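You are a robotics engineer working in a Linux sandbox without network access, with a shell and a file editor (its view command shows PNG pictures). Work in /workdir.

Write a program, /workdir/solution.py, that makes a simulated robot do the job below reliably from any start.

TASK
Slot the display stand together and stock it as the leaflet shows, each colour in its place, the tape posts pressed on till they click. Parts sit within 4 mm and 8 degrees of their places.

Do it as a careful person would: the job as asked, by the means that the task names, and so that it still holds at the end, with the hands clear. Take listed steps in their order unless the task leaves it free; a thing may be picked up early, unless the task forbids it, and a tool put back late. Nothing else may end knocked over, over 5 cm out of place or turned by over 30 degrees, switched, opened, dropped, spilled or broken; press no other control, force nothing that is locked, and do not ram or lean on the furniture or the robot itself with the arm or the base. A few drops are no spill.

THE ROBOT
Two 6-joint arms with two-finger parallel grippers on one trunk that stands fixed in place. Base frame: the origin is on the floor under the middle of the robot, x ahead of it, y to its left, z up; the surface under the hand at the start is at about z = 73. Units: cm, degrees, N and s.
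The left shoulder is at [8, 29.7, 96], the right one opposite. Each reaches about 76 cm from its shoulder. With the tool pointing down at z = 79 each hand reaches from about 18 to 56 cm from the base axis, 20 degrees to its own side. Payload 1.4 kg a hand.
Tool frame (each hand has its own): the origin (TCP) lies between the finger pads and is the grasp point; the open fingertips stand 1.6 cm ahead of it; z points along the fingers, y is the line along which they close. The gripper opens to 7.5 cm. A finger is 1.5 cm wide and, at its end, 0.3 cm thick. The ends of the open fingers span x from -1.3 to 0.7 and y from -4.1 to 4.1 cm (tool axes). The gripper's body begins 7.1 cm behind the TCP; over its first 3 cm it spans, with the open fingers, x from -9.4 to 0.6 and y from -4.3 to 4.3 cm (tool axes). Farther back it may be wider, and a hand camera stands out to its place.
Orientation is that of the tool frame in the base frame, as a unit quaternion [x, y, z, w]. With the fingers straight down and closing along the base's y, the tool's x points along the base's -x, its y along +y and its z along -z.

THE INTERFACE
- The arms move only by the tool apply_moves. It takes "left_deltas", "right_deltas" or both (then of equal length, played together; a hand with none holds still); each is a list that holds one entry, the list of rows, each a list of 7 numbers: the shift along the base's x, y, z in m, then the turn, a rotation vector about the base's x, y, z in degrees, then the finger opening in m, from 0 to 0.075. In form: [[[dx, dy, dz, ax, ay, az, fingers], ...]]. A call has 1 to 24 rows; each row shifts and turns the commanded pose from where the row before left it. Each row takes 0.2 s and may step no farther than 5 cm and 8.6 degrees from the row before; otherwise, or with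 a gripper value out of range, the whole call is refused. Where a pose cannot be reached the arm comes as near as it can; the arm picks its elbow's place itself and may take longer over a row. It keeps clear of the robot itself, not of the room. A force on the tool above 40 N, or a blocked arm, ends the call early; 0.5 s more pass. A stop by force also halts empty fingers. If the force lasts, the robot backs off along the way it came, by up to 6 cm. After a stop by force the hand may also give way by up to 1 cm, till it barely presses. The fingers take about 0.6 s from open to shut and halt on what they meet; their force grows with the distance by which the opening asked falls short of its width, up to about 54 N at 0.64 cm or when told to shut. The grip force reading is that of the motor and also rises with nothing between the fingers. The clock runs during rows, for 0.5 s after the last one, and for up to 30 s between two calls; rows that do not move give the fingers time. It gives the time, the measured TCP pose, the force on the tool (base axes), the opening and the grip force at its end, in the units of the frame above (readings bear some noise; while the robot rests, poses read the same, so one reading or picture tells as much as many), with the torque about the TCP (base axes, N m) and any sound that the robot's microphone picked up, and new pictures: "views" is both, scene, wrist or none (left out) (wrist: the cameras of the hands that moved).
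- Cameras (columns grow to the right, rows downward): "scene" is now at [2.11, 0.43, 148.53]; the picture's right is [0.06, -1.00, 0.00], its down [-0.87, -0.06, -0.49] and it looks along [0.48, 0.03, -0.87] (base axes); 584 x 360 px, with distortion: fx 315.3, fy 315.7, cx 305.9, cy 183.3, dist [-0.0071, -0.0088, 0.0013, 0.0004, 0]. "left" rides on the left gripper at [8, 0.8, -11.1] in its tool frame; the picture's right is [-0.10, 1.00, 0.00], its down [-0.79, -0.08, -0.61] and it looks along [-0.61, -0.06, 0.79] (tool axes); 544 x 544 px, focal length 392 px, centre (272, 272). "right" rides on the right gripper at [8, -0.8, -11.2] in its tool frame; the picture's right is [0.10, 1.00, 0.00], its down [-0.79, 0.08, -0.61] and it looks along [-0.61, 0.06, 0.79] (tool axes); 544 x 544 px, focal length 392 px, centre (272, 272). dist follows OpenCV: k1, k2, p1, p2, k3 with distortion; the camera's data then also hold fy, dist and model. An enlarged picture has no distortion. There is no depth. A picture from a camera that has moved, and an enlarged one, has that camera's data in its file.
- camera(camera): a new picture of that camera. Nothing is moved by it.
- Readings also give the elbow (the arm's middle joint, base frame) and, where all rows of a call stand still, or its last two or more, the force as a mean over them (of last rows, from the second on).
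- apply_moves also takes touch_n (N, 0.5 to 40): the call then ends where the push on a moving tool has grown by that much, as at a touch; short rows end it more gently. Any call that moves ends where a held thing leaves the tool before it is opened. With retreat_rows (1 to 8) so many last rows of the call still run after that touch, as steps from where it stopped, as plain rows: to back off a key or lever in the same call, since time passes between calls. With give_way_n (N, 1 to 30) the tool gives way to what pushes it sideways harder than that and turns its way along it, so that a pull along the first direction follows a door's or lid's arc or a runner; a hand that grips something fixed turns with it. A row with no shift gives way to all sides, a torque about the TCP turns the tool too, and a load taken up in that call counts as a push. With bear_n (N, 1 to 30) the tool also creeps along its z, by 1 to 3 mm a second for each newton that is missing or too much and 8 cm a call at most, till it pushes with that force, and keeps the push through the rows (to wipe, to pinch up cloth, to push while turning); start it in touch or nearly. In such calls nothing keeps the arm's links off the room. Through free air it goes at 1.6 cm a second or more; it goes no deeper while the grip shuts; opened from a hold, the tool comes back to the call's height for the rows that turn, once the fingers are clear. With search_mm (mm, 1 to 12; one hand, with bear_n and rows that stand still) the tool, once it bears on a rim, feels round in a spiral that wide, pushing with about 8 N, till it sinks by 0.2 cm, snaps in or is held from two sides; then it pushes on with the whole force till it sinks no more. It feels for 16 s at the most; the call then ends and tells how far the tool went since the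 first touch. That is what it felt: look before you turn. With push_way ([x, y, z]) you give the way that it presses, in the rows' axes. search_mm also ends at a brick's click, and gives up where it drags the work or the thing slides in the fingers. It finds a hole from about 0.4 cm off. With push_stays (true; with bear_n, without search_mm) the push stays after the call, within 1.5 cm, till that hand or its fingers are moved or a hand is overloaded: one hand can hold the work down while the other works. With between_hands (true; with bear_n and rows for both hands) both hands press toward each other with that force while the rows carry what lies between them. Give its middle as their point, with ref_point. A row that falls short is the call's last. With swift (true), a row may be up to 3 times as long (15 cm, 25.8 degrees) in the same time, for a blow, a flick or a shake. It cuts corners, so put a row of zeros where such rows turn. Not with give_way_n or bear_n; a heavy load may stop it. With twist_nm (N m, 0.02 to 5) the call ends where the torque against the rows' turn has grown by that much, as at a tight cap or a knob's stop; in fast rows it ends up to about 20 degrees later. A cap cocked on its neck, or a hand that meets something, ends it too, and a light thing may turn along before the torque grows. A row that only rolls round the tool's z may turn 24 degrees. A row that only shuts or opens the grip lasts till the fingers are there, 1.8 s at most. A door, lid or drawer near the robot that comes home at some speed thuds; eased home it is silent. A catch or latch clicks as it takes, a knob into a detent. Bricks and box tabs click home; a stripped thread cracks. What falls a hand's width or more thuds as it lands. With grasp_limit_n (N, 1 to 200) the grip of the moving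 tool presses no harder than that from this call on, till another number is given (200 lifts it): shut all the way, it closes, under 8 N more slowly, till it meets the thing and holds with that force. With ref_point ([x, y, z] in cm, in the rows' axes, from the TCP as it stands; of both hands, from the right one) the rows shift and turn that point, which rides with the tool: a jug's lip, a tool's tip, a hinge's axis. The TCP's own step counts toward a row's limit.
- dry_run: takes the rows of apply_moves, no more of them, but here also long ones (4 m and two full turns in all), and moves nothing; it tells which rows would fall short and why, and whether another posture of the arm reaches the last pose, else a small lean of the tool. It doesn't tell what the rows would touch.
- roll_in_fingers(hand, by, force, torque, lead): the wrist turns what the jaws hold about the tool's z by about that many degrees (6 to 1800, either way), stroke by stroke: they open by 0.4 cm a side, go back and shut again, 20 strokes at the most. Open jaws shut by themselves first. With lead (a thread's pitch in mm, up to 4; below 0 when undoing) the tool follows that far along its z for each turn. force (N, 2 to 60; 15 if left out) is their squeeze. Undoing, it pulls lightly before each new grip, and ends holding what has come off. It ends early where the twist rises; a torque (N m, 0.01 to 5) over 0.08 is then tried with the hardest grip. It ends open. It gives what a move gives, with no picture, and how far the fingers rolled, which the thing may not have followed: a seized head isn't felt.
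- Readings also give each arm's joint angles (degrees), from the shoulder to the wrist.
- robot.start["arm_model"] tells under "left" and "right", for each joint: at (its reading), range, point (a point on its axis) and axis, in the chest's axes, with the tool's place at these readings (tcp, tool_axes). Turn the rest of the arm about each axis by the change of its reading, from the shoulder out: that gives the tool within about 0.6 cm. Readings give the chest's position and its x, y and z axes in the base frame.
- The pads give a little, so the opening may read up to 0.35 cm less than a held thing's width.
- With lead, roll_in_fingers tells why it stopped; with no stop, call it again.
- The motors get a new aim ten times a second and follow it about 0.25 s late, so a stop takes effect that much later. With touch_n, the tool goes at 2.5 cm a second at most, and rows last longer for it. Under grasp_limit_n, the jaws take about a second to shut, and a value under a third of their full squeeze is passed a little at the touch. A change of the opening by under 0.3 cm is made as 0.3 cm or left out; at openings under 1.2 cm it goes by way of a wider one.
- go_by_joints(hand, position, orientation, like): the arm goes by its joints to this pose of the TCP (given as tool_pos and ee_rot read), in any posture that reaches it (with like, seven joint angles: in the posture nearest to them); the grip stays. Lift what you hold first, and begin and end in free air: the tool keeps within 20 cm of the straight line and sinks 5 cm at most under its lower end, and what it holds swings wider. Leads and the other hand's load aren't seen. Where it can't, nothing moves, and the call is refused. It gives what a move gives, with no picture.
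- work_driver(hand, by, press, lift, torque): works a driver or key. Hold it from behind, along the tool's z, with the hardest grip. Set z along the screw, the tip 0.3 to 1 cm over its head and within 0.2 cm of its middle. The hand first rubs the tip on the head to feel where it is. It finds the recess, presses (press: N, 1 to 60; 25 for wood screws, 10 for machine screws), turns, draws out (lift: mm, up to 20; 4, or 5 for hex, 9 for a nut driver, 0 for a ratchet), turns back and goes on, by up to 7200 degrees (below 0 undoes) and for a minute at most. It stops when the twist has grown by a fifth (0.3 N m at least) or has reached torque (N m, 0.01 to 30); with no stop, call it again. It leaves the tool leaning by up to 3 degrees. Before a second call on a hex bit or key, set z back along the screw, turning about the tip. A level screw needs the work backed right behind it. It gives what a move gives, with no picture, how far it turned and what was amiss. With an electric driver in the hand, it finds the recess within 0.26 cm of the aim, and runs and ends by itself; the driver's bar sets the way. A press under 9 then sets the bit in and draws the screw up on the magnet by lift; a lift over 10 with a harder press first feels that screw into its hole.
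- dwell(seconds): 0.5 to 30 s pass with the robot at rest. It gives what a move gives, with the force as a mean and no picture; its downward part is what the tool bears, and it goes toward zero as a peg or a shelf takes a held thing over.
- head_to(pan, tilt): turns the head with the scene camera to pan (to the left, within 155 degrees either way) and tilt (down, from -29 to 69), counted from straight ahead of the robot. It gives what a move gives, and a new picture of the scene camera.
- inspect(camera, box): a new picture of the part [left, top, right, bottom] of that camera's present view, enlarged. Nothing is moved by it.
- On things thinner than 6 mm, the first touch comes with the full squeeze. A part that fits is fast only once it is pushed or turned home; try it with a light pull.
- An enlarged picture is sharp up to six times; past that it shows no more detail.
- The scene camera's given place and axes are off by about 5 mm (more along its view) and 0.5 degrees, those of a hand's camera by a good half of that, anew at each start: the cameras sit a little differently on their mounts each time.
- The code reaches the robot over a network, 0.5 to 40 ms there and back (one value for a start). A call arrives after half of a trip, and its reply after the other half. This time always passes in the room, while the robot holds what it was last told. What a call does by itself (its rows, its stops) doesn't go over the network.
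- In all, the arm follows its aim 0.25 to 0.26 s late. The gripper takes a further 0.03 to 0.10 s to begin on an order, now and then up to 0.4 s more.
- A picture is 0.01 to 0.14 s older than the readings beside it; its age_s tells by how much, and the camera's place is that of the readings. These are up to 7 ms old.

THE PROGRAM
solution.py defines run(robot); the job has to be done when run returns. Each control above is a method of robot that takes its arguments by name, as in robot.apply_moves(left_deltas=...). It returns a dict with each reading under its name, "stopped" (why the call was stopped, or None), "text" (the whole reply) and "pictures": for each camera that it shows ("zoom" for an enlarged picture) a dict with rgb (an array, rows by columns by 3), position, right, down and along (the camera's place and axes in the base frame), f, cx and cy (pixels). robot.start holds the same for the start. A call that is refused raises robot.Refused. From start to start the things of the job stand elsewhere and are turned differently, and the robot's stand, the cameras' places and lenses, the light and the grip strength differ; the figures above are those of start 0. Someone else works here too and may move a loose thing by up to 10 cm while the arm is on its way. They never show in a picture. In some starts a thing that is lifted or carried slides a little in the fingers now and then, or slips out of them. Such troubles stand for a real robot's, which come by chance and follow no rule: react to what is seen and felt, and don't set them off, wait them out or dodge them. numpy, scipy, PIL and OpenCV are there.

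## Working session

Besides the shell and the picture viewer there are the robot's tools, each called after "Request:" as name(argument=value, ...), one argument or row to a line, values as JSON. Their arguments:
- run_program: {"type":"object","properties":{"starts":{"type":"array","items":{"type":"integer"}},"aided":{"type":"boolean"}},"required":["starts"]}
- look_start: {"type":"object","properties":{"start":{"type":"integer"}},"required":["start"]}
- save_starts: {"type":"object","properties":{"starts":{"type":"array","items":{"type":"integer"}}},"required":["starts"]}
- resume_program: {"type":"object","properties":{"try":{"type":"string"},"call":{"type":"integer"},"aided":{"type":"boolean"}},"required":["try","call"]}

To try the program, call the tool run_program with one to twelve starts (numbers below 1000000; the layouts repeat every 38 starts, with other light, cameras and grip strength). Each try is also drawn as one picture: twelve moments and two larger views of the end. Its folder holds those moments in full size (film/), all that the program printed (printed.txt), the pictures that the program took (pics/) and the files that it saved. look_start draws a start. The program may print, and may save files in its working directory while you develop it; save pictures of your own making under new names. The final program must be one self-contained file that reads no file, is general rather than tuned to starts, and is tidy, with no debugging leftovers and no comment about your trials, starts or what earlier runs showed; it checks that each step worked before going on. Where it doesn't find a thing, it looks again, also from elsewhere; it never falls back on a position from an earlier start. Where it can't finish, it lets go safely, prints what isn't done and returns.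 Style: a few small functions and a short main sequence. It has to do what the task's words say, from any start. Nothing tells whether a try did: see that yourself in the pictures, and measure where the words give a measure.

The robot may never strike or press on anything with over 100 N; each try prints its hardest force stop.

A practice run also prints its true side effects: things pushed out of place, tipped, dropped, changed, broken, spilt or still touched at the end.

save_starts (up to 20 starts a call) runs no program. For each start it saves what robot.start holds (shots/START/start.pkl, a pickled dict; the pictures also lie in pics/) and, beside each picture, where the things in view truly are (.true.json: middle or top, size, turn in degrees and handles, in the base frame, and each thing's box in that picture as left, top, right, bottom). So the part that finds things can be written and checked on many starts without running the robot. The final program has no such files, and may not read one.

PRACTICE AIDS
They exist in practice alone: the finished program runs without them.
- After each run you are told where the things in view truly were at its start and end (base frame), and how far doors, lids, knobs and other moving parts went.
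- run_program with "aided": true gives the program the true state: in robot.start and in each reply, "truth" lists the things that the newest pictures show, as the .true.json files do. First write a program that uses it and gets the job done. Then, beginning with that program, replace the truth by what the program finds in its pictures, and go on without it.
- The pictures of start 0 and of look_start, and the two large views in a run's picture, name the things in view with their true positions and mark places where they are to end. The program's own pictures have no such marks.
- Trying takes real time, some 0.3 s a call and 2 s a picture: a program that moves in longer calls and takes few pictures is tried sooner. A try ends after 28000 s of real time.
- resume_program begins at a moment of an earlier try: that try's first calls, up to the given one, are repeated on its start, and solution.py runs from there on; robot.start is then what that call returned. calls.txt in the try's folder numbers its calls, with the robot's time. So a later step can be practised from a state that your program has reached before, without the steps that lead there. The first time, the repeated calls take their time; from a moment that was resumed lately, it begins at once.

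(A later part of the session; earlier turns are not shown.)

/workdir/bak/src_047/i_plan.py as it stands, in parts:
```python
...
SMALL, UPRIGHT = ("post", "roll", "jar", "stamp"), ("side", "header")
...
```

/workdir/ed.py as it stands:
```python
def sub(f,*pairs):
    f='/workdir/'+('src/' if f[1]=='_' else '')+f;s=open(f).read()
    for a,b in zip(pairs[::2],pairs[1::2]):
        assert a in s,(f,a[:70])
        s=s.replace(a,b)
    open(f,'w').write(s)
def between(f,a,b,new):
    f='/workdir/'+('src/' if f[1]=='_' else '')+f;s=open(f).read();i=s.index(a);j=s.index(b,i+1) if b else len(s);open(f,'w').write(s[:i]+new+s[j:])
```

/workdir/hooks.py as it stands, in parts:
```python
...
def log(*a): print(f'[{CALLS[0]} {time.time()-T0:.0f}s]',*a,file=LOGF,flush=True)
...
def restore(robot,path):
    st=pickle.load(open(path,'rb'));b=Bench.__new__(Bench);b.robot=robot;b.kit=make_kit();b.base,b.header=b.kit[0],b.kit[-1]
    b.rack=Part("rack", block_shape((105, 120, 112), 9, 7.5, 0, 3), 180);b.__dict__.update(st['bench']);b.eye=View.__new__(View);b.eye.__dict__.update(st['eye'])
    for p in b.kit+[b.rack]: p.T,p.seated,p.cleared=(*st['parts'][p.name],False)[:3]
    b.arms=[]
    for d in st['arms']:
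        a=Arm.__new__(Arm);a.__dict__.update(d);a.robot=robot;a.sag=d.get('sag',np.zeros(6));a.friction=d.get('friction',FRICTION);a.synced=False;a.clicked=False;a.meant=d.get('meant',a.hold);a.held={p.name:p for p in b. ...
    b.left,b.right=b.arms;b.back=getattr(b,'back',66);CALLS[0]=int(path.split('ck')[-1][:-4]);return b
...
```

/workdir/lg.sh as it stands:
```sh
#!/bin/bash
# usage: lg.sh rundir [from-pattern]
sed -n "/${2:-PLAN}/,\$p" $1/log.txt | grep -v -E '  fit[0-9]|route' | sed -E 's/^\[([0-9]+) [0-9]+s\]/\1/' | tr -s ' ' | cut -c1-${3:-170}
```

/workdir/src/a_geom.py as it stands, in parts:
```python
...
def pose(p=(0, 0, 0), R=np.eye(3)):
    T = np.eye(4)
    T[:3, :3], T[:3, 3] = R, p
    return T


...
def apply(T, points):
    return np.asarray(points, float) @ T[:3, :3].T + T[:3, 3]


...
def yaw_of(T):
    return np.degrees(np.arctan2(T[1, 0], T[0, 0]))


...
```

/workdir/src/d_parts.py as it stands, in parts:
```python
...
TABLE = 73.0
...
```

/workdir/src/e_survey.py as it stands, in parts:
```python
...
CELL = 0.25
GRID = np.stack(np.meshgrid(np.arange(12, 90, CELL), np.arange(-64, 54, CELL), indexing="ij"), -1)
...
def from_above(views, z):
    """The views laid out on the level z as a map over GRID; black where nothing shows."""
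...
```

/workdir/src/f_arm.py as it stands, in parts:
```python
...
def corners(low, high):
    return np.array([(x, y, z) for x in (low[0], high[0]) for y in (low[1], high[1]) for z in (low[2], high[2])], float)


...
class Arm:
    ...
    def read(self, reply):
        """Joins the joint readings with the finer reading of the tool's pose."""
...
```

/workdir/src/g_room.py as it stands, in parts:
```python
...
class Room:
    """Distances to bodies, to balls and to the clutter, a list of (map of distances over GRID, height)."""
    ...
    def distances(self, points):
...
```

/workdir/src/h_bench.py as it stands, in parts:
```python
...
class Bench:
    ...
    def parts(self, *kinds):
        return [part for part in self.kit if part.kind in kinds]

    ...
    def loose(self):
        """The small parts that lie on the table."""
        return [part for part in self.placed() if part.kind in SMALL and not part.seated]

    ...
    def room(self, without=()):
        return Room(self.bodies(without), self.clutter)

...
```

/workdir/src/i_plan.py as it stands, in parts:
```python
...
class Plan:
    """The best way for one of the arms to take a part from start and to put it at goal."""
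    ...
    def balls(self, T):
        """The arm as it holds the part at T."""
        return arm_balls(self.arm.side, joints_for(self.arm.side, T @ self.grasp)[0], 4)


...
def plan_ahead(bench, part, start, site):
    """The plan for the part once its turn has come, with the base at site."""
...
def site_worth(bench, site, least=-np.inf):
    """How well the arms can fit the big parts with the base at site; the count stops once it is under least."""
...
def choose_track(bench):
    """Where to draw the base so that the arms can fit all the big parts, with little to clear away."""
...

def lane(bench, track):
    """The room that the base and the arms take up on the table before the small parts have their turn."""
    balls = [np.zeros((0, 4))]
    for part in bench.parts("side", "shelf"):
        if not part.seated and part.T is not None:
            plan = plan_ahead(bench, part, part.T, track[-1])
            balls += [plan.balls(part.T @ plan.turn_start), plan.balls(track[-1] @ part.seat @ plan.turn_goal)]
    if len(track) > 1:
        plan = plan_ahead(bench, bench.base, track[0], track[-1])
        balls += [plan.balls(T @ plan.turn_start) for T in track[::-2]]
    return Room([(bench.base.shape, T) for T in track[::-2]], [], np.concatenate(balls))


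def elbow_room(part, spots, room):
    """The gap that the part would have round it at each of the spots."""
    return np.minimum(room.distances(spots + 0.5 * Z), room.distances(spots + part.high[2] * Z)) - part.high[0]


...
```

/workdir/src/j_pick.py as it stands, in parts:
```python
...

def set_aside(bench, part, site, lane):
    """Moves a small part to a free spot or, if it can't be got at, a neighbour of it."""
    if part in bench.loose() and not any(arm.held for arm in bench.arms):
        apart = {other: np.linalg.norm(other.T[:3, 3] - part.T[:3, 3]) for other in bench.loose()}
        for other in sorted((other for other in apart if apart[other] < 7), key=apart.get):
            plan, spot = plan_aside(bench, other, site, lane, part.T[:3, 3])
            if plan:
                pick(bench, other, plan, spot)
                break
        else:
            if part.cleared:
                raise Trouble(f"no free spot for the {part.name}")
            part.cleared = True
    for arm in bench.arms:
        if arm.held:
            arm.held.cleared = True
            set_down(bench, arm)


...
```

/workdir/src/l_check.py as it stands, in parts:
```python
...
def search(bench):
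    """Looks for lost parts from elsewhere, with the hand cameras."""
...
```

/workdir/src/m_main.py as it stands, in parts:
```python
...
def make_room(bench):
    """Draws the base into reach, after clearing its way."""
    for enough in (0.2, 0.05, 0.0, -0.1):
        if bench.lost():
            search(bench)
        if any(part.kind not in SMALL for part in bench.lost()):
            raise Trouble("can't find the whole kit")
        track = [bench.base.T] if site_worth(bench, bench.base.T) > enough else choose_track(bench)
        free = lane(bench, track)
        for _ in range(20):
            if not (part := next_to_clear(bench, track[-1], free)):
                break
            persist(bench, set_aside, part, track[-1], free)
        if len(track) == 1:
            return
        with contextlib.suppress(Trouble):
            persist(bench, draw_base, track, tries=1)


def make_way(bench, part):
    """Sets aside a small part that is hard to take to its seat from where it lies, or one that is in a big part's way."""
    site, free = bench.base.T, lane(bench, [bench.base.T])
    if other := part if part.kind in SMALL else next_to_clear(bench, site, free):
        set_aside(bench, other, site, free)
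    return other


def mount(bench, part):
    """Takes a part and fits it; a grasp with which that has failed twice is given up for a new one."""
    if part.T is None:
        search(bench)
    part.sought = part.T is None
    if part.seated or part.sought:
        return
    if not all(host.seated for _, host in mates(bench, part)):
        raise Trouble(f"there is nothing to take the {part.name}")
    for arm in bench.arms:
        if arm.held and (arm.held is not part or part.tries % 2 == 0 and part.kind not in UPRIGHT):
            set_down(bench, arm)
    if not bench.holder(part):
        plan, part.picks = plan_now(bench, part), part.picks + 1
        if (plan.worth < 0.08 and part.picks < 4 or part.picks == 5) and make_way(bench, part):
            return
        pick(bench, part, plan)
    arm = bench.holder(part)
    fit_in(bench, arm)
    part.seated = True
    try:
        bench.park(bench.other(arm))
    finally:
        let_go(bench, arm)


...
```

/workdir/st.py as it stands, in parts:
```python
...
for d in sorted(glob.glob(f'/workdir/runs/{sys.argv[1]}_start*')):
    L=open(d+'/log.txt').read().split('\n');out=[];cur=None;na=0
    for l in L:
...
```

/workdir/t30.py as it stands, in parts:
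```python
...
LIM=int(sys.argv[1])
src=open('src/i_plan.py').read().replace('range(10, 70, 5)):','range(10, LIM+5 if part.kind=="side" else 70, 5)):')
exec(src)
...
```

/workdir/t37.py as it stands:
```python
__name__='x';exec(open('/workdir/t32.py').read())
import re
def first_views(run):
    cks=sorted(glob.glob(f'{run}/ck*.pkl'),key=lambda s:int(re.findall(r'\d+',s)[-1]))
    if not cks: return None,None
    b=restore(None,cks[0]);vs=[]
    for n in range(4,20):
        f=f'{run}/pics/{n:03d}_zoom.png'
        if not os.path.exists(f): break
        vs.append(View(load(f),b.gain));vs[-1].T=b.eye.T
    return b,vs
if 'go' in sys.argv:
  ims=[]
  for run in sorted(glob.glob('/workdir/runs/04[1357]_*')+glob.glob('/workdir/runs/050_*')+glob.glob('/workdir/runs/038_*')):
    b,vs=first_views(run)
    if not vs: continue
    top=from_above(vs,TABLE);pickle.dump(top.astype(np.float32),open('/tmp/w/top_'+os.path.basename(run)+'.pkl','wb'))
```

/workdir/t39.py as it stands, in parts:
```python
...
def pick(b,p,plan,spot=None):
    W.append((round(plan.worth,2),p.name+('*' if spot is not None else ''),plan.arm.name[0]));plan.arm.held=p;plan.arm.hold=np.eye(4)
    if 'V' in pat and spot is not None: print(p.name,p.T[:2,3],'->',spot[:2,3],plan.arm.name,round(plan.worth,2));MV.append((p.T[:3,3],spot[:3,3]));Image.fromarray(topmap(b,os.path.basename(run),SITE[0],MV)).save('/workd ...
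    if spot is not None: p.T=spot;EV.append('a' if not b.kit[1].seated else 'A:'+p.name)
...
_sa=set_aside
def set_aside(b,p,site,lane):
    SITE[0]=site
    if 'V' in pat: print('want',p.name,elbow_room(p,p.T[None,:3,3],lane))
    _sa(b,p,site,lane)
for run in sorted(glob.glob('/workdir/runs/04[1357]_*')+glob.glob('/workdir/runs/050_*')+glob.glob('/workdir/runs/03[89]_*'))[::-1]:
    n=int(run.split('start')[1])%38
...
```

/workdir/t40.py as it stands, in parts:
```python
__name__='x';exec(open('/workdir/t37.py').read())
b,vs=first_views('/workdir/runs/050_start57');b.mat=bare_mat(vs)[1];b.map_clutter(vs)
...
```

```bash
cd /workdir; python3 st.py 051 | cut -c1-330; ./lg.sh runs/051_start90 "." 190 | sed -n '/mount right side/,$p' | grep -v "  fit\|route" | head -60
```

```text
start114 1001 calls 1335s: 
   38 ! set_aside the green jar isn't where it was
   51 look 19s green jar [7.7 0.1 0. ] stock 0.00
   aside5 draw@144 aside5 draw@170 risi lesi whsh pish yesh lepo mipo ripo tero piro puro reja goja grja blja orst blst test he@957:2/0
start42 1088 calls 1432s: 
   60 ! set_aside the middle post isn't where it was
   71 look 11s middle post [2.1 5.7 0. ] stock 0.00
   aside6 draw@167 risi lesi whsh pish yesh lepo 
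   487 STOP stopped in row 5 (right hand): the arm was blocked
   mipo@500:2/5 
   533 STOP stopped in row 5 (right hand): the arm was blocked
   536 STOP stopped in row 5 (right hand): the arm was blocked
   539 STOP stopped in row 5 (right hand): the arm was blocked
   569 STOP stopped in row 5 (right hand): the arm was blocked
   ripo tero piro puro reja goja grja blja orst blst test he@1044:2/0
start43 294 calls 606s: 
   274 ! set_aside no free spot for the green jar
   278 ! set_aside no free spot for the green jar
   282 ! set_aside no free spot for the green jar
   286 ! set_aside no free spot for the green jar
   290 ! set_aside no free spot for the green jar
  
start44 1114 calls 1423s: 
   38 ! set_aside the green jar isn't where it was
   aside10 draw@260 risi lesi whsh pish yesh lepo 
   563 STOP stopped in row 5 (right hand): the arm was blocked
   566 STOP stopped in row 5 (right hand): the arm was blocked
   mipo 
   612 STOP stopped in row 5 (right hand): the arm was blocked
   615 STOP stopped in row 5 (right hand): the arm was blocked
   618 STOP stopped in row 5 (right hand): the arm was blocked
   ripo tero piro puro reja goja grja blja orst blst test he@1062:2/0
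start45 1142 calls 1432s: aside9 draw@242 risi lesi whsh pish yesh@476:1/4 lepo mipo ripo tero piro puro reja goja grja blja orst blst test he@1094:2/0
start48 1095 calls 1403s: 
   171 ! set_aside the middle post isn't where it was
   182 look 14s middle post [-2.9 8.3 0. ] stock 0.00
   aside8 draw@229 risi lesi whsh pish yesh lepo mipo ripo tero piro puro reja goja grja blja orst blst test he@1051:2/0
start60 1017 calls 1305s: 
   91 look 11s gold jar [-7.1 0.5 0. ] stock 0.00
   aside3 draw@116 risi lesi whsh 
   241 STOP stopped in row 13 (right hand): the held thing left the tool
   241 ! mount stopped in row 13 (right hand): the held thing left the tool
   258 look 13s white shelf found [ 45.97 -20.22 73. ] stock 0.00
   whsh pish yesh lepo mipo ripo tero piro puro reja goja grja blja orst blst test he@972:2/0
start67 1135 calls 1447s: 
   40 ! set_aside the green jar isn't where it was
   53 look 11s green jar [6.9 3.6 0. ] stock 0.00
   aside9 draw@230 risi lesi@305:1/4 whsh@362:1/4 pish yesh@472:1/4 lepo mipo ripo tero piro puro reja goja grja blja orst blst test he@1087:2/0
start84 1054 calls 1382s: aside3 draw@110 risi lesi whsh pish yesh lepo mipo ripo tero piro puro reja goja@722:2/5 grja blja orst blst test he@1010:2/0
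start90 451 calls 603s: aside7 draw@191 
   224 look 13s base [ 0.4 -0.2 -0.7] teal roll [-2.3 6.6 -5. ] stock 0.00
   risi 
   256 STOP stopped in row 7 (left hand): the held thing left the tool
   256 ! mount stopped in row 7 (left hand): the held thing left the tool
   273 look 13s LOST right side stock 0.00
   risi 
   273 > search
   318 look 10s LOST right side stock 0.00
   lesi 
   386 look 16s header [ 0.5 0. -0.6] LOST right side stock 0.00
   whsh 
   386 ! mount there is nothing to take the white shelf
   399 look 13s LOST right side stock 0.00
   whsh 
   399 ! mount there is nothing to take the white shelf
   412 look 16s LOST right side stock 0.00
   whsh 
   412 ! mount there is nothing to take the white shelf
   425 look 16s LOST right side stock 0.00
   whsh 
   425 ! mount there is nothing to take the white shelf
   438 look 14s LOST right side stock 0.00
   whsh 
   438 ! mount there is nothing to take the white shelf
   451 look 21s LOST right side stock 0.00
  
245 > mount right side
245 > pick right side
251 < reach 2 [ 0.02 0.17 -0.12 0.01 0.17 0.25]
253 < reach 2 [-0.07 0.19 -0.17 0.06 0.35 0.15]
255 < pick left worth 0.90 lean 60 width 0.53
255 > fit_in left
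256 STOP apply_moves stopped in row 7 (left hand): the held thing left the tool; the commanded pose is now the measured one
256 ! fit_in Trouble stopped in row 7 (left hand): the held thing left the tool; the commanded pose is now the measured one
256 ! mount Trouble stopped in row 7 (left hand): the held thing left the tool; the commanded pose is now the measured one
256 > back_off
273 look 13s LOST right side stock 0.00
273 > mount right side
273 > search
318 look 10s LOST right side stock 0.00
318 > mount left side
318 > pick left side
323 < reach 1 [-0.15 -0.01 -0.15 -0.12 0.56 0.17]
328 < reach 5 [-0.23 -0.16 -0.31 -0.07 0.6 -0.28]
330 < pick left worth 0.97 lean 45 width 0.53
330 > fit_in left
338 < gauge 3 #80 m0.83 [[1.06, 0.26, 3.11], [1.07, -0.01, 3.41]] rot [ 0.2 -1.2 -1.1] slid [0.1 0.3 0.2] 
341 < aim 2 [[0.12, -0.09, 1.55], [0.1, -0.09, 2.16]]
344 < gauge 3 #81 m0.87 [[-0.05, -0.28, 1.6], [-0.05, -0.37, 2.19]] rot [ 0.8 -2.4 -0.4] slid [-0.1 0.4 1. ] 
354 < aim 10 [[0.12, -0.16, 1.77], [0.11, -0.16, 2.32]]
358 < gauge 3 #82 m0.84 [[-0.09, 0.08, 1.15], [-0.1, 0.07, 1.54]] rot [ 0.9 -1.6 -0.1] slid [-0.1 0.4 1.1] 
359 < bear_down 1 F=0.0 [[-0.14, 0.11, 0.57], [-0.14, 0.04, 0.43]]
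362 < gauge 3 #83 m0.85 [[-0.08, 0.11, 0.59], [-0.08, 0.05, 0.49]] rot [ 0.6 0.5 -0.3] slid [-0.1 0.4 1.1] 
363 < bear_down 1 F=0.0 [[-0.08, 0.02, -0.02], [-0.08, -0.04, -0.04]]
366 < gauge 3 #84 m0.84 [[-0.02, 0.06, 0.03], [-0.02, 0.01, -0.04]] rot [ 0.2 0.3 -0.2] slid [-0.1 0.5 1.3] 
386 look 16s header [ 0.5 0. -0.6] LOST right side stock 0.00
386 > mount white shelf
386 ! mount Trouble there is nothing to take the white shelf
386 > back_off
399 look 13s LOST right side stock 0.00
399 > mount white shelf
399 ! mount Trouble there is nothing to take the white shelf
399 > back_off
412 look 16s LOST right side stock 0.00
412 > mount white shelf
412 ! mount Trouble there is nothing to take the white shelf
412 > back_off
425 look 16s LOST right side stock 0.00
425 > mount white shelf
425 ! mount Trouble there is nothing to take the white shelf
425 > back_off
438 look 14s LOST right side stock 0.00
438 > mount white shelf
438 ! mount Trouble there is nothing to take the white shelf
438 > back_off
451 look 21s LOST right side stock 0.00
```

View /workdir/runs/051_start90/film.png

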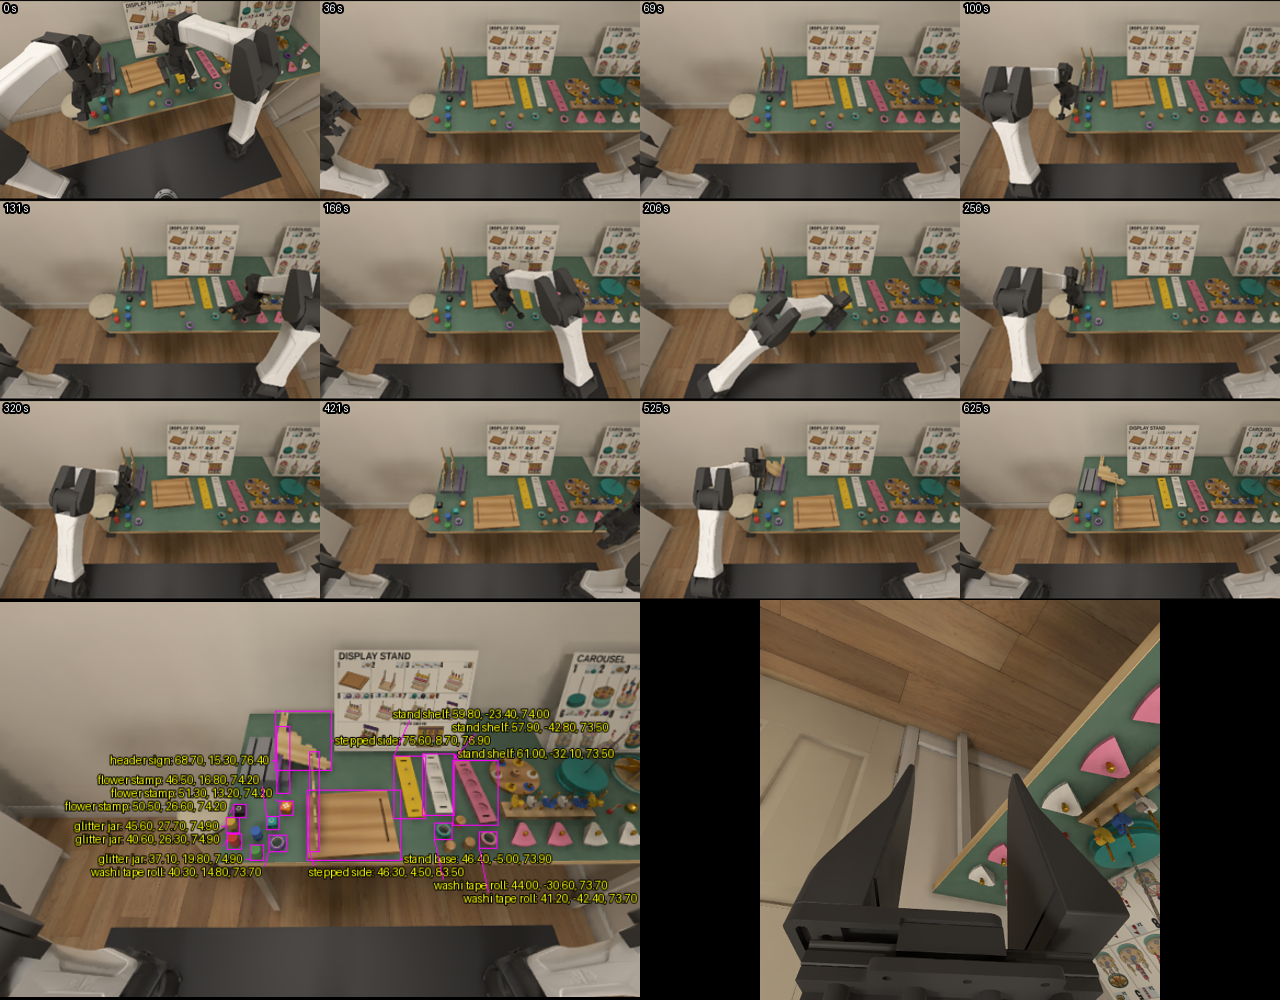

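```bash
cd /workdir; cat > t41.py <<'EOF'
__name__='x';exec(open('/workdir/t37.py').read())
run='/workdir/runs/051_start43';b0,vs=first_views(run)
print(open(run+'/log.txt').read().count('choose'),[l for l in open(run+'/log.txt') if '< choose' in l])
b=restore(None,run+'/ck278.pkl');track=choose_track(b0);free=lane(b0,track);print(track[-1][:3,3],yaw_of(track[-1]),site_worth(b0,track[-1]))
im=from_above(vs,TABLE).clip(0,255).astype(np.uint8).copy()
p=b.kit[14];spots=np.insert(GRID.reshape(-1,2),2,TABLE,axis=1)
l=elbow_room(p,spots,free).reshape(GRID.shape[:2]);r=elbow_room(p,spots,b.room([p])).reshape(GRID.shape[:2])
inside=CELL*cv2.distanceTransform(b.mat,cv2.DIST_L2,5)>p.high[0]+1.3
im[l<2]=im[l<2]*.5+[100,0,0];im[(l>=2)&(r>1.5)&inside]=(255,255,0)
im=cv2.resize(im[::-1,::-1],None,fx=2,fy=2);px=lambda p:tuple(int(v) for v in ((np.array(GRID.shape[:2])-1-(np.array(p)[:2]-GRID[0,0])/CELL)*2)[::-1])
for q in b.loose(): cv2.circle(im,px(q.T[:3,3]),int(q.high[0]*8),(255,255,255),2);cv2.putText(im,q.name[:2]+q.kind[0],px(q.T[:3,3]+[2,-2,0]),0,.4,(255,255,255))
cv2.polylines(im,[np.array([px(q) for q in apply(track[-1],corners(b.base.low,b.base.high)[[0,2,6,4]])])],True,(255,0,0),1)
for x in range(20,90,10): cv2.putText(im,str(x),px((x,52)),0,.35,(255,255,255))
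for y in range(-60,51,10): cv2.putText(im,str(y),px((13,y)),0,.35,(255,255,255))
Image.fromarray(im).save('/workdir/o.png')
print([(q.name,round(float(elbow_room(q,q.T[None,:3,3],free)[0]),1)) for q in b.loose()])
EOF
python3 t41.py
```

```text
2 ['[37 123s] < choose_track [ 60.1  -11.14]->[45. -8.] 5\n']
[45. -8. 73.] 5.000000000000001 0.4
[('left post', 3.0), ('middle post', 3.1), ('right post', 3.9), ('teal roll', 3.9), ('pink roll', 2.9), ('purple roll', 6.8), ('red jar', 5.0), ('gold jar', 3.1), ('green jar', -1.9), ('blue jar', 3.7), ('orange stamp', 3.1), ('black stamp', 3.6), ('teal stamp', 2.7)]
```

View /workdir/o.png

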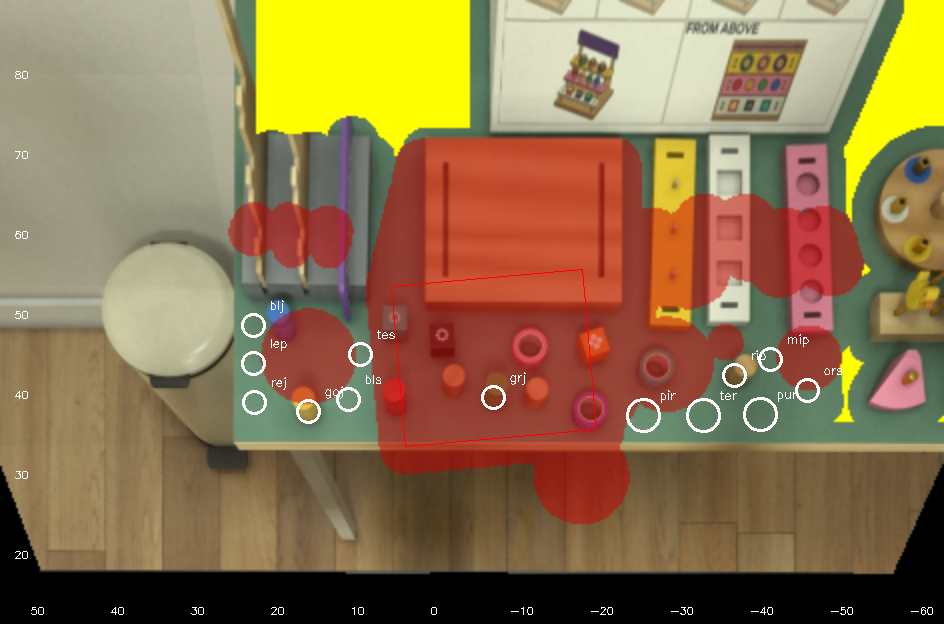

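```bash
cd /workdir; cat > /tmp/e.py <<'EOF'
from ed import *
between('i_plan.py','def lane(',None,'''class Lane:
    """The room on the table that is needed to draw the base to its site, and that is wanted for fitting the big parts."""

    def __init__(self, bench, track):
        self.site, bodies, balls = track[-1], [(bench.base.shape, T) for T in track[::-2]], [np.zeros((0, 4))]
        if len(track) > 1:
            plan = plan_ahead(bench, bench.base, track[0], self.site)
            balls += [plan.balls(T @ plan.turn_start) for T in track[::-2]]
        self.needed = Room(bodies, [], np.concatenate(balls))
        for part in bench.parts("side", "shelf"):
            if not part.seated and part.T is not None:
                plan = plan_ahead(bench, part, part.T, self.site)
                balls += [plan.balls(part.T @ plan.turn_start), plan.balls(self.site @ part.seat @ plan.turn_goal)]
        self.wanted = Room(bodies, [], np.concatenate(balls))


def elbow_room(part, room, spots=None):
    """The gap that the part has round it where it lies, or would have at each of the spots."""
    if spots is None:
        return elbow_room(part, room, part.T[None, :3, 3])[0]
    return np.minimum(room.distances(spots + 0.5 * Z), room.distances(spots + part.high[2] * Z)) - part.high[0]


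def plan_aside(bench, part, lane, place):
    """A plan (or None) that brings a small part away from place to a spot from which it can be fitted later, and that spot."""
    room = bench.room([part])
    inside = CELL * cv2.distanceTransform(bench.mat, cv2.DIST_L2, 5) > part.high[0] + 1.3
    inside &= (np.linalg.norm(abs(GRID) - [6, 30], axis=2) < 62) & (abs(GRID[..., 1]) < 52)
    inside &= np.linalg.norm(GRID - place[:2], axis=2) > (2 if np.allclose(place, part.T[:3, 3]) else 8)
    spots = np.insert(GRID[::2, ::2][inside[::2, ::2]], 2, TABLE, axis=1)
    free, off_needed, off_wanted = (elbow_room(part, around, spots) for around in (room, lane.needed, lane.wanted))
    away = spots - lane.site[:3, 3]
    cost = 30 * (2.4 - np.minimum(free, off_wanted - 0.5)).clip(0) - abs(away[:, 1]).clip(0, 38) + 3 * (away[:, 0] - 2).clip(0)
    cost = np.where((free > 1.2) & (off_needed > 1.5), cost + 0.7 * np.linalg.norm(spots - part.T[:3, 3], axis=1), np.inf)
    best, most = (0, None, None), Plan(bench.arms, part, part.T, part.T, room, room).worth
    for _ in range(40):
        if best[0] >= min(0.2, 0.8 * most) or cost.min() == np.inf:
            break
        spot = pose(spots[cost.argmin()], lane.site[:3, :3])
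        cost[np.linalg.norm(spots - spot[:3, 3], axis=1) < 3] = np.inf
        worth = plan_ahead(bench, part, spot, lane.site).worth
        if worth > best[0]:
            plan = Plan(bench.arms, part, part.T, spot, room, room)
            best = max(best, (min(worth, plan.worth), plan, spot), key=lambda option: option[0])
    return best[1:]


def next_to_clear(bench, lane):
    """The small part that is easiest to get at of those in the lane or, after them, of those that would be hard to fit later."""
    found = [part for part in bench.loose() if elbow_room(part, lane.needed) < (0.6 if part.cleared else 1.6)]
    found = found or [part for part in bench.loose() if not part.cleared and (
        elbow_room(part, lane.wanted) < 1.6 or plan_ahead(bench, part, part.T, lane.site).worth < 0.1)]
    return max(found, key=lambda part: elbow_room(part, bench.room([part])), default=None)
''')
sub('j_pick.py','def set_aside(bench, part, site, lane):','def set_aside(bench, part, lane):','plan_aside(bench, other, site, lane, part.T[:3, 3])','plan_aside(bench, other, lane, part.T[:3, 3])')
sub('m_main.py','''        free = lane(bench, track)
''','''        lane = Lane(bench, track)
''','next_to_clear(bench, track[-1], free)','next_to_clear(bench, lane)','set_aside, part, track[-1], free)','set_aside, part, lane)')
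between('m_main.py','    site, free = bench.base.T','def mount','''    lane = Lane(bench, [bench.base.T])
    if part.kind not in SMALL:
        gaps = {other: elbow_room(other, lane.wanted) for other in bench.loose()}
        part = min((other for other in gaps if gaps[other] < 1), key=gaps.get, default=None)
    if part:
        set_aside(bench, part, lane)
    return part is not None


''')
sub('t39.py','def set_aside(b,p,site,lane):\n    SITE[0]=site','def set_aside(b,p,lane):\n    SITE[0]=lane.site','elbow_room(p,p.T[None,:3,3],lane)','elbow_room(p,lane.needed),elbow_room(p,lane.wanted)','_sa(b,p,site,lane)','_sa(b,p,lane)',"'/workdir/runs/050_*'","'/workdir/runs/05*'")
EOF
python3 /tmp/e.py;  export OMP_NUM_THREADS=1; (python3 t39.py 5 0.2 5 25 29 7 16 14 > o1.txt &) ; python3 t39.py 6 0 5 25 29 7 16 14 | cut -c1-300; sleep 10; cut -c1-300 o1.txt;  grep -A14 "^25[56] apply" runs/051_start90/text.txt | cut -c1-700 | grep -v "right_\|chest\|head"
```

```text
14 ok 23s aaaaaaa D[46.5 -4. ] [(0.34, 'teal roll', 'r'), (0.36, 'pink roll', 'r'), (0.37, 'purple roll', 'r')]
29 ok 21s aaaaaaaa D[48.  2.] [(0.16, 'yellow shelf', 'r'), (0.26, 'header', 'l'), (0.29, 'teal roll', 'r')]
7 ok 23s aaaaaaaaa D[46.5 -4. ] [(0.34, 'teal roll', 'r'), (0.36, 'pink roll', 'r'), (0.37, 'purple roll', 'r')]
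5 ok 25s aaaaaaaaaaa D[45. -8.] [(0.36, 'pink roll', 'r'), (0.37, 'teal roll', 'r'), (0.39, 'purple roll', 'r')]
25 ok 22s aaaaaaaaa D[46.5 -6. ] [(0.33, 'header', 'l'), (0.34, 'purple roll', 'r'), (0.35, 'teal roll', 'r')]
16 ok 27s aaaaaaaa D[45. -8.] [(0.37, 'teal roll', 'r'), (0.39, 'pink roll', 'r'), (0.39, 'purple roll', 'r')]
14 ok 23s aaaaa ~middle post a ~teal roll a D[46.5 -4. ] ~teal stamp ~blue jar ~gold jar [(0.34, 'teal roll', 'r'), (0.36, 'pink roll', 'r'), (0.37, 'purple roll', 'r')]
29 ok 20s a ~green jar aaaaaaa D[48.  2.] ~yellow shelf ~green jar ~orange stamp [(0.16, 'yellow shelf', 'r'), (0.26, 'header', 'l'), (0.29, 'teal roll', 'r')]
7 ok 24s a ~white shelf a ~teal stamp aa ~white shelf a ~green jar aaaa D[46.5 -4. ] ~right post ~left post ~pink roll ~orange stamp ~black stamp ~teal stamp [(0.34, 'teal roll', 'r'), (0.36, 'pink roll', 'r'), (0.37, 'purple roll', 'r')]
5 ok 24s aa ~pink roll aaa ~orange stamp aa ~left post aa ~black stamp aa D[45. -8.] ~orange stamp ~orange stamp ~black stamp [(0.18, 'right side', 'l'), (0.37, 'teal roll', 'r'), (0.38, 'pink roll', 'r')]
25 ok 22s aaaaaaa ~orange stamp a ~right post a ~middle post D[46.5 -6. ] ~red jar ~blue jar ~black stamp [(0.33, 'header', 'l'), (0.34, 'purple roll', 'r'), (0.35, 'teal roll', 'r')]
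16 ok 28s aaa ~blue jar aaaa ~pink shelf a D[45. -8.] ~teal stamp a ~white shelf ~pink shelf ~green jar ~gold jar [(0.37, 'teal roll', 'r'), (0.39, 'pink roll', 'r'), (0.39, 'purple roll', 'r')]
255 apply_moves {'left_deltas': [[[0.0071, -0.0012, 0.032, -0.4845, -3.5573, 0.1816, 0.0], [-0.0001, 0.0, 0.0046, 0.0068, -0.0023, 0.0, 0.0], [-0.0002, 0.0, 0.0046, -0.0002, -0.0011, -0.0, 0.0], [0.0048, -0.0009, 0.0118, -0.1955, -1.0005, -0.0, 0.0], [-0.0002, 0.0, 0.0046, -0.0002, -0.0011, -0.0, 0.0], [-0.0002, 0.0, 0.0046, -0.0002, -0.0011, -0.0, 0.0], [-0.0002, 0.0, 0.0046, -0.0002, -0.0011, -0.0, 0.0], [-0.0002, 0.0, 0.0046, -0.0002, -0.0011, -0.0, 0.0], [-0.0002, 0.0, 0.0046, -0.0002, -0.0011, -0.0, 0.0], [-0.0002, 0.0, 0.0046, -0.0002, -0.0011, -0.0, 0.0], [-0.0002, 0.0, 0.0046, -0.0002, -0.0011, -0.0, 0.0], [-0.0002, 0.0, 0.0046, -0.0002, -0.0011, -0.0, 0.0], [0.0, 0.0, 0.0, 0.0, 0.0,
 clock: 447.0
left_tool_pos: [67.03, 20.32, 84.9]
left_ee_rot: [0.028, 0.853, 0.006, 0.521]
left_wrist_force: [-0.5, -0.3, -5.0]
left_moment: [-0.05, -0.09, -0.06]
left_grip_width: 0.53
left_finger_force: 58.0
left_joint angles: [11.3, 47.8, 0.0, 89.3, -19.6, 99.0, 2.1]
left_elbow: [27.09, 25.8, 113.69]
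--
256 apply_moves {'left_deltas': [[[-0.0003, -0.0027, -0.0029, -0.6279, 0.1354, 0.6639, 0.0], [-0.0042, -0.0085, 0.0184, -0.3777, 0.6196, 0.4837, 0.0], [-0.0054, -0.0081, 0.0186, -0.3471, 0.5998, 0.4882, 0.0], [-0.0066, -0.0077, 0.0186, -0.3168, 0.5791, 0.4921, 0.0], [-0.0078, -0.0071, 0.0186, -0.2869, 0.5574, 0.4954, 0.0], [-0.009, -0.0066, 0.0186, -0.2575, 0.5348, 0.498, 0.0], [-0.0101, -0.0059, 0.0185, -0.2286, 0.5113, 0.5001, 0.0], [0.0, 0.0, 0.0, 0.0, 0.0, 0.0, 0.0]]]} 
 clock: 451.3
left_tool_pos: [64.11, 16.39, 96.4]
left_ee_rot: [-0.004, 0.86, 0.005, 0.51]
left_wrist_force: [-0.4, 0.6, -0.4]
left_moment: [0.01, -0.03, 0.03]
left_grip_width: 0.0
left_finger_force: 44.5
left_joint angles: [16.8, 33.9, 0.0, 83.6, 2.2, 105.3, 8.3]
left_elbow: [22.01, 25.2, 117.89]
```

```bash
cd /workdir; python3 - <<'EOF'
import glob,re
for f in sorted(glob.glob('runs/*/text.txt')):
    t=open(f).read()
    if 'held thing left' not in t: continue
    calls=re.split(r'\n(?=\d+ \w+ \{)',t)
    for i,c in enumerate(calls):
        if 'held thing left' in c:
            hand=re.search(r'\((\w+) hand\): the held',c)[1];print(f,c.split()[0],re.search(r'stopped in row \d+',c)[0],hand)
            for d in calls[i-3:i+1]:
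                g=lambda k:(re.search(k+r': (.*)',d) or [0,''])[1]
                print('    ',d.split()[0],d.split()[1],'rows',d.split('\n')[0].count('], [')+1,g('clock'),g(hand+'_tool_pos'),g(hand+'_grip_width'),g(hand+'_finger_force'),re.findall(r'heard.*',d))
EOF
grep -h "slid" runs/05*/log.txt runs/04[357]*/log.txt | python3 -c "
import sys,re
n=0
for l in sys.stdin:
    v=[float(x) for x in re.search(r'slid \[(.*?)\]',l)[1].split()]
    n+=1
print(n)"; python3 - <<'EOF'
import glob,re
for f in sorted(glob.glob('/workdir/runs/0[45]*/log.txt')):
    if int(f.split('/')[-2][:3])<42: continue
    part=None;first=False;out=[]
    for l in open(f):
        if '> mount' in l: part=l.split('mount')[1].strip();first=True
        if '< gauge' in l and first:
            first=False;v=[float(x) for x in re.search(r'slid \[(.*?)\]',l)[1].split()]
            if abs(v[0])>.6 or abs(v[1])>.7 or abs(v[2])>3.5: out.append((part,v))
    if out: print(f.split('/')[-2],out)
EOF
```

```text
runs/043_start12/text.txt 1132 stopped in row 10 left
     1129 apply_moves rows 7 1924.0 [50.18, 13.5, 78.44] 2.08 0.1 []
     1130 apply_moves rows 3 1925.2 [50.38, 13.47, 78.68] 2.08 0.2 []
     1131 apply_moves rows 3 1926.5 [50.38, 13.49, 78.69] 0.5 55.0 []
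     1132 apply_moves rows 13 1929.3 [50.53, 13.37, 82.23] 0.0 43.3 []
runs/043_start6/text.txt 461 stopped in row 7 right
     458 apply_moves rows 3 787.4 [52.11, -23.25, 74.72] 6.5 0.1 []
     459 apply_moves rows 3 788.7 [52.23, -23.25, 74.7] 4.92 52.4 []
     460 apply_moves rows 13 791.9 [52.12, -23.12, 79.1] 4.92 52.4 []
     461 apply_moves rows 10 796.1 [43.25, -24.15, 86.86] 0.0 27.7 []
runs/051_start60/text.txt 241 stopped in row 13 right
     238 apply_moves rows 6 407.8 [45.56, -20.68, 74.75] 6.56 0.0 []
     239 apply_moves rows 3 408.9 [45.8, -20.4, 74.9] 6.56 0.0 []
     240 apply_moves rows 3 410.3 [45.89, -20.41, 74.89] 4.91 55.7 []
     241 apply_moves rows 13 413.8 [45.7, -20.57, 79.35] 0.0 42.5 []
runs/051_start90/text.txt 256 stopped in row 7 left
     253 apply_moves rows 3 442.5 [66.97, 19.91, 80.66] 2.09 0.0 []
     254 apply_moves rows 3 443.9 [67.06, 20.34, 80.66] 0.53 58.2 []
     255 apply_moves rows 13 447.0 [67.03, 20.32, 84.9] 0.53 58.0 []
     256 apply_moves rows 8 451.3 [64.11, 16.39, 96.4] 0.0 44.5 []
3848
043_start11 [('right side', [0.1, 0.1, 3.9]), ('gold jar', [0.8, 0.2, 0.9]), ('header', [-0.2, -0.2, 8.0])]
043_start12 [('right post', [0.4, 0.3, 4.0])]
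043_start13 [('right side', [0.2, 0.8, 6.4])]
043_start15 [('left side', [0.1, 0.5, 6.6]), ('white shelf', [0.2, 0.6, -14.1])]
045_start17 [('blue jar', [-1.1, -0.2, -1.0])]
045_start23 [('right post', [1.0, 0.3, 1.3])]
045_start26 [('gold jar', [-1.5, -0.4, -1.4]), ('header', [-0.0, -0.5, 13.7]), ('header', [-0.0, -0.6, 11.0])]
045_start33 [('gold jar', [0.9, 0.0, 1.6])]
047_start18 [('header', [-0.3, -0.3, 13.4]), ('header', [-0.3, -0.4, 20.3]), ('header', [-0.3, -0.3, 20.2]), ('header', [-0.3, -0.3, 20.5])]
047_start35 [('header', [0.2, -0.1, 15.2]), ('header', [-0.2, -0.3, 14.1])]
047_start36 [('header', [-0.1, 0.5, 7.3]), ('header', [-0.1, -0.0, 13.6])]
050_start39 [('header', [0.1, -0.1, 6.9])]
051_start60 [('pink roll', [-0.2, 0.1, -4.5])]
```

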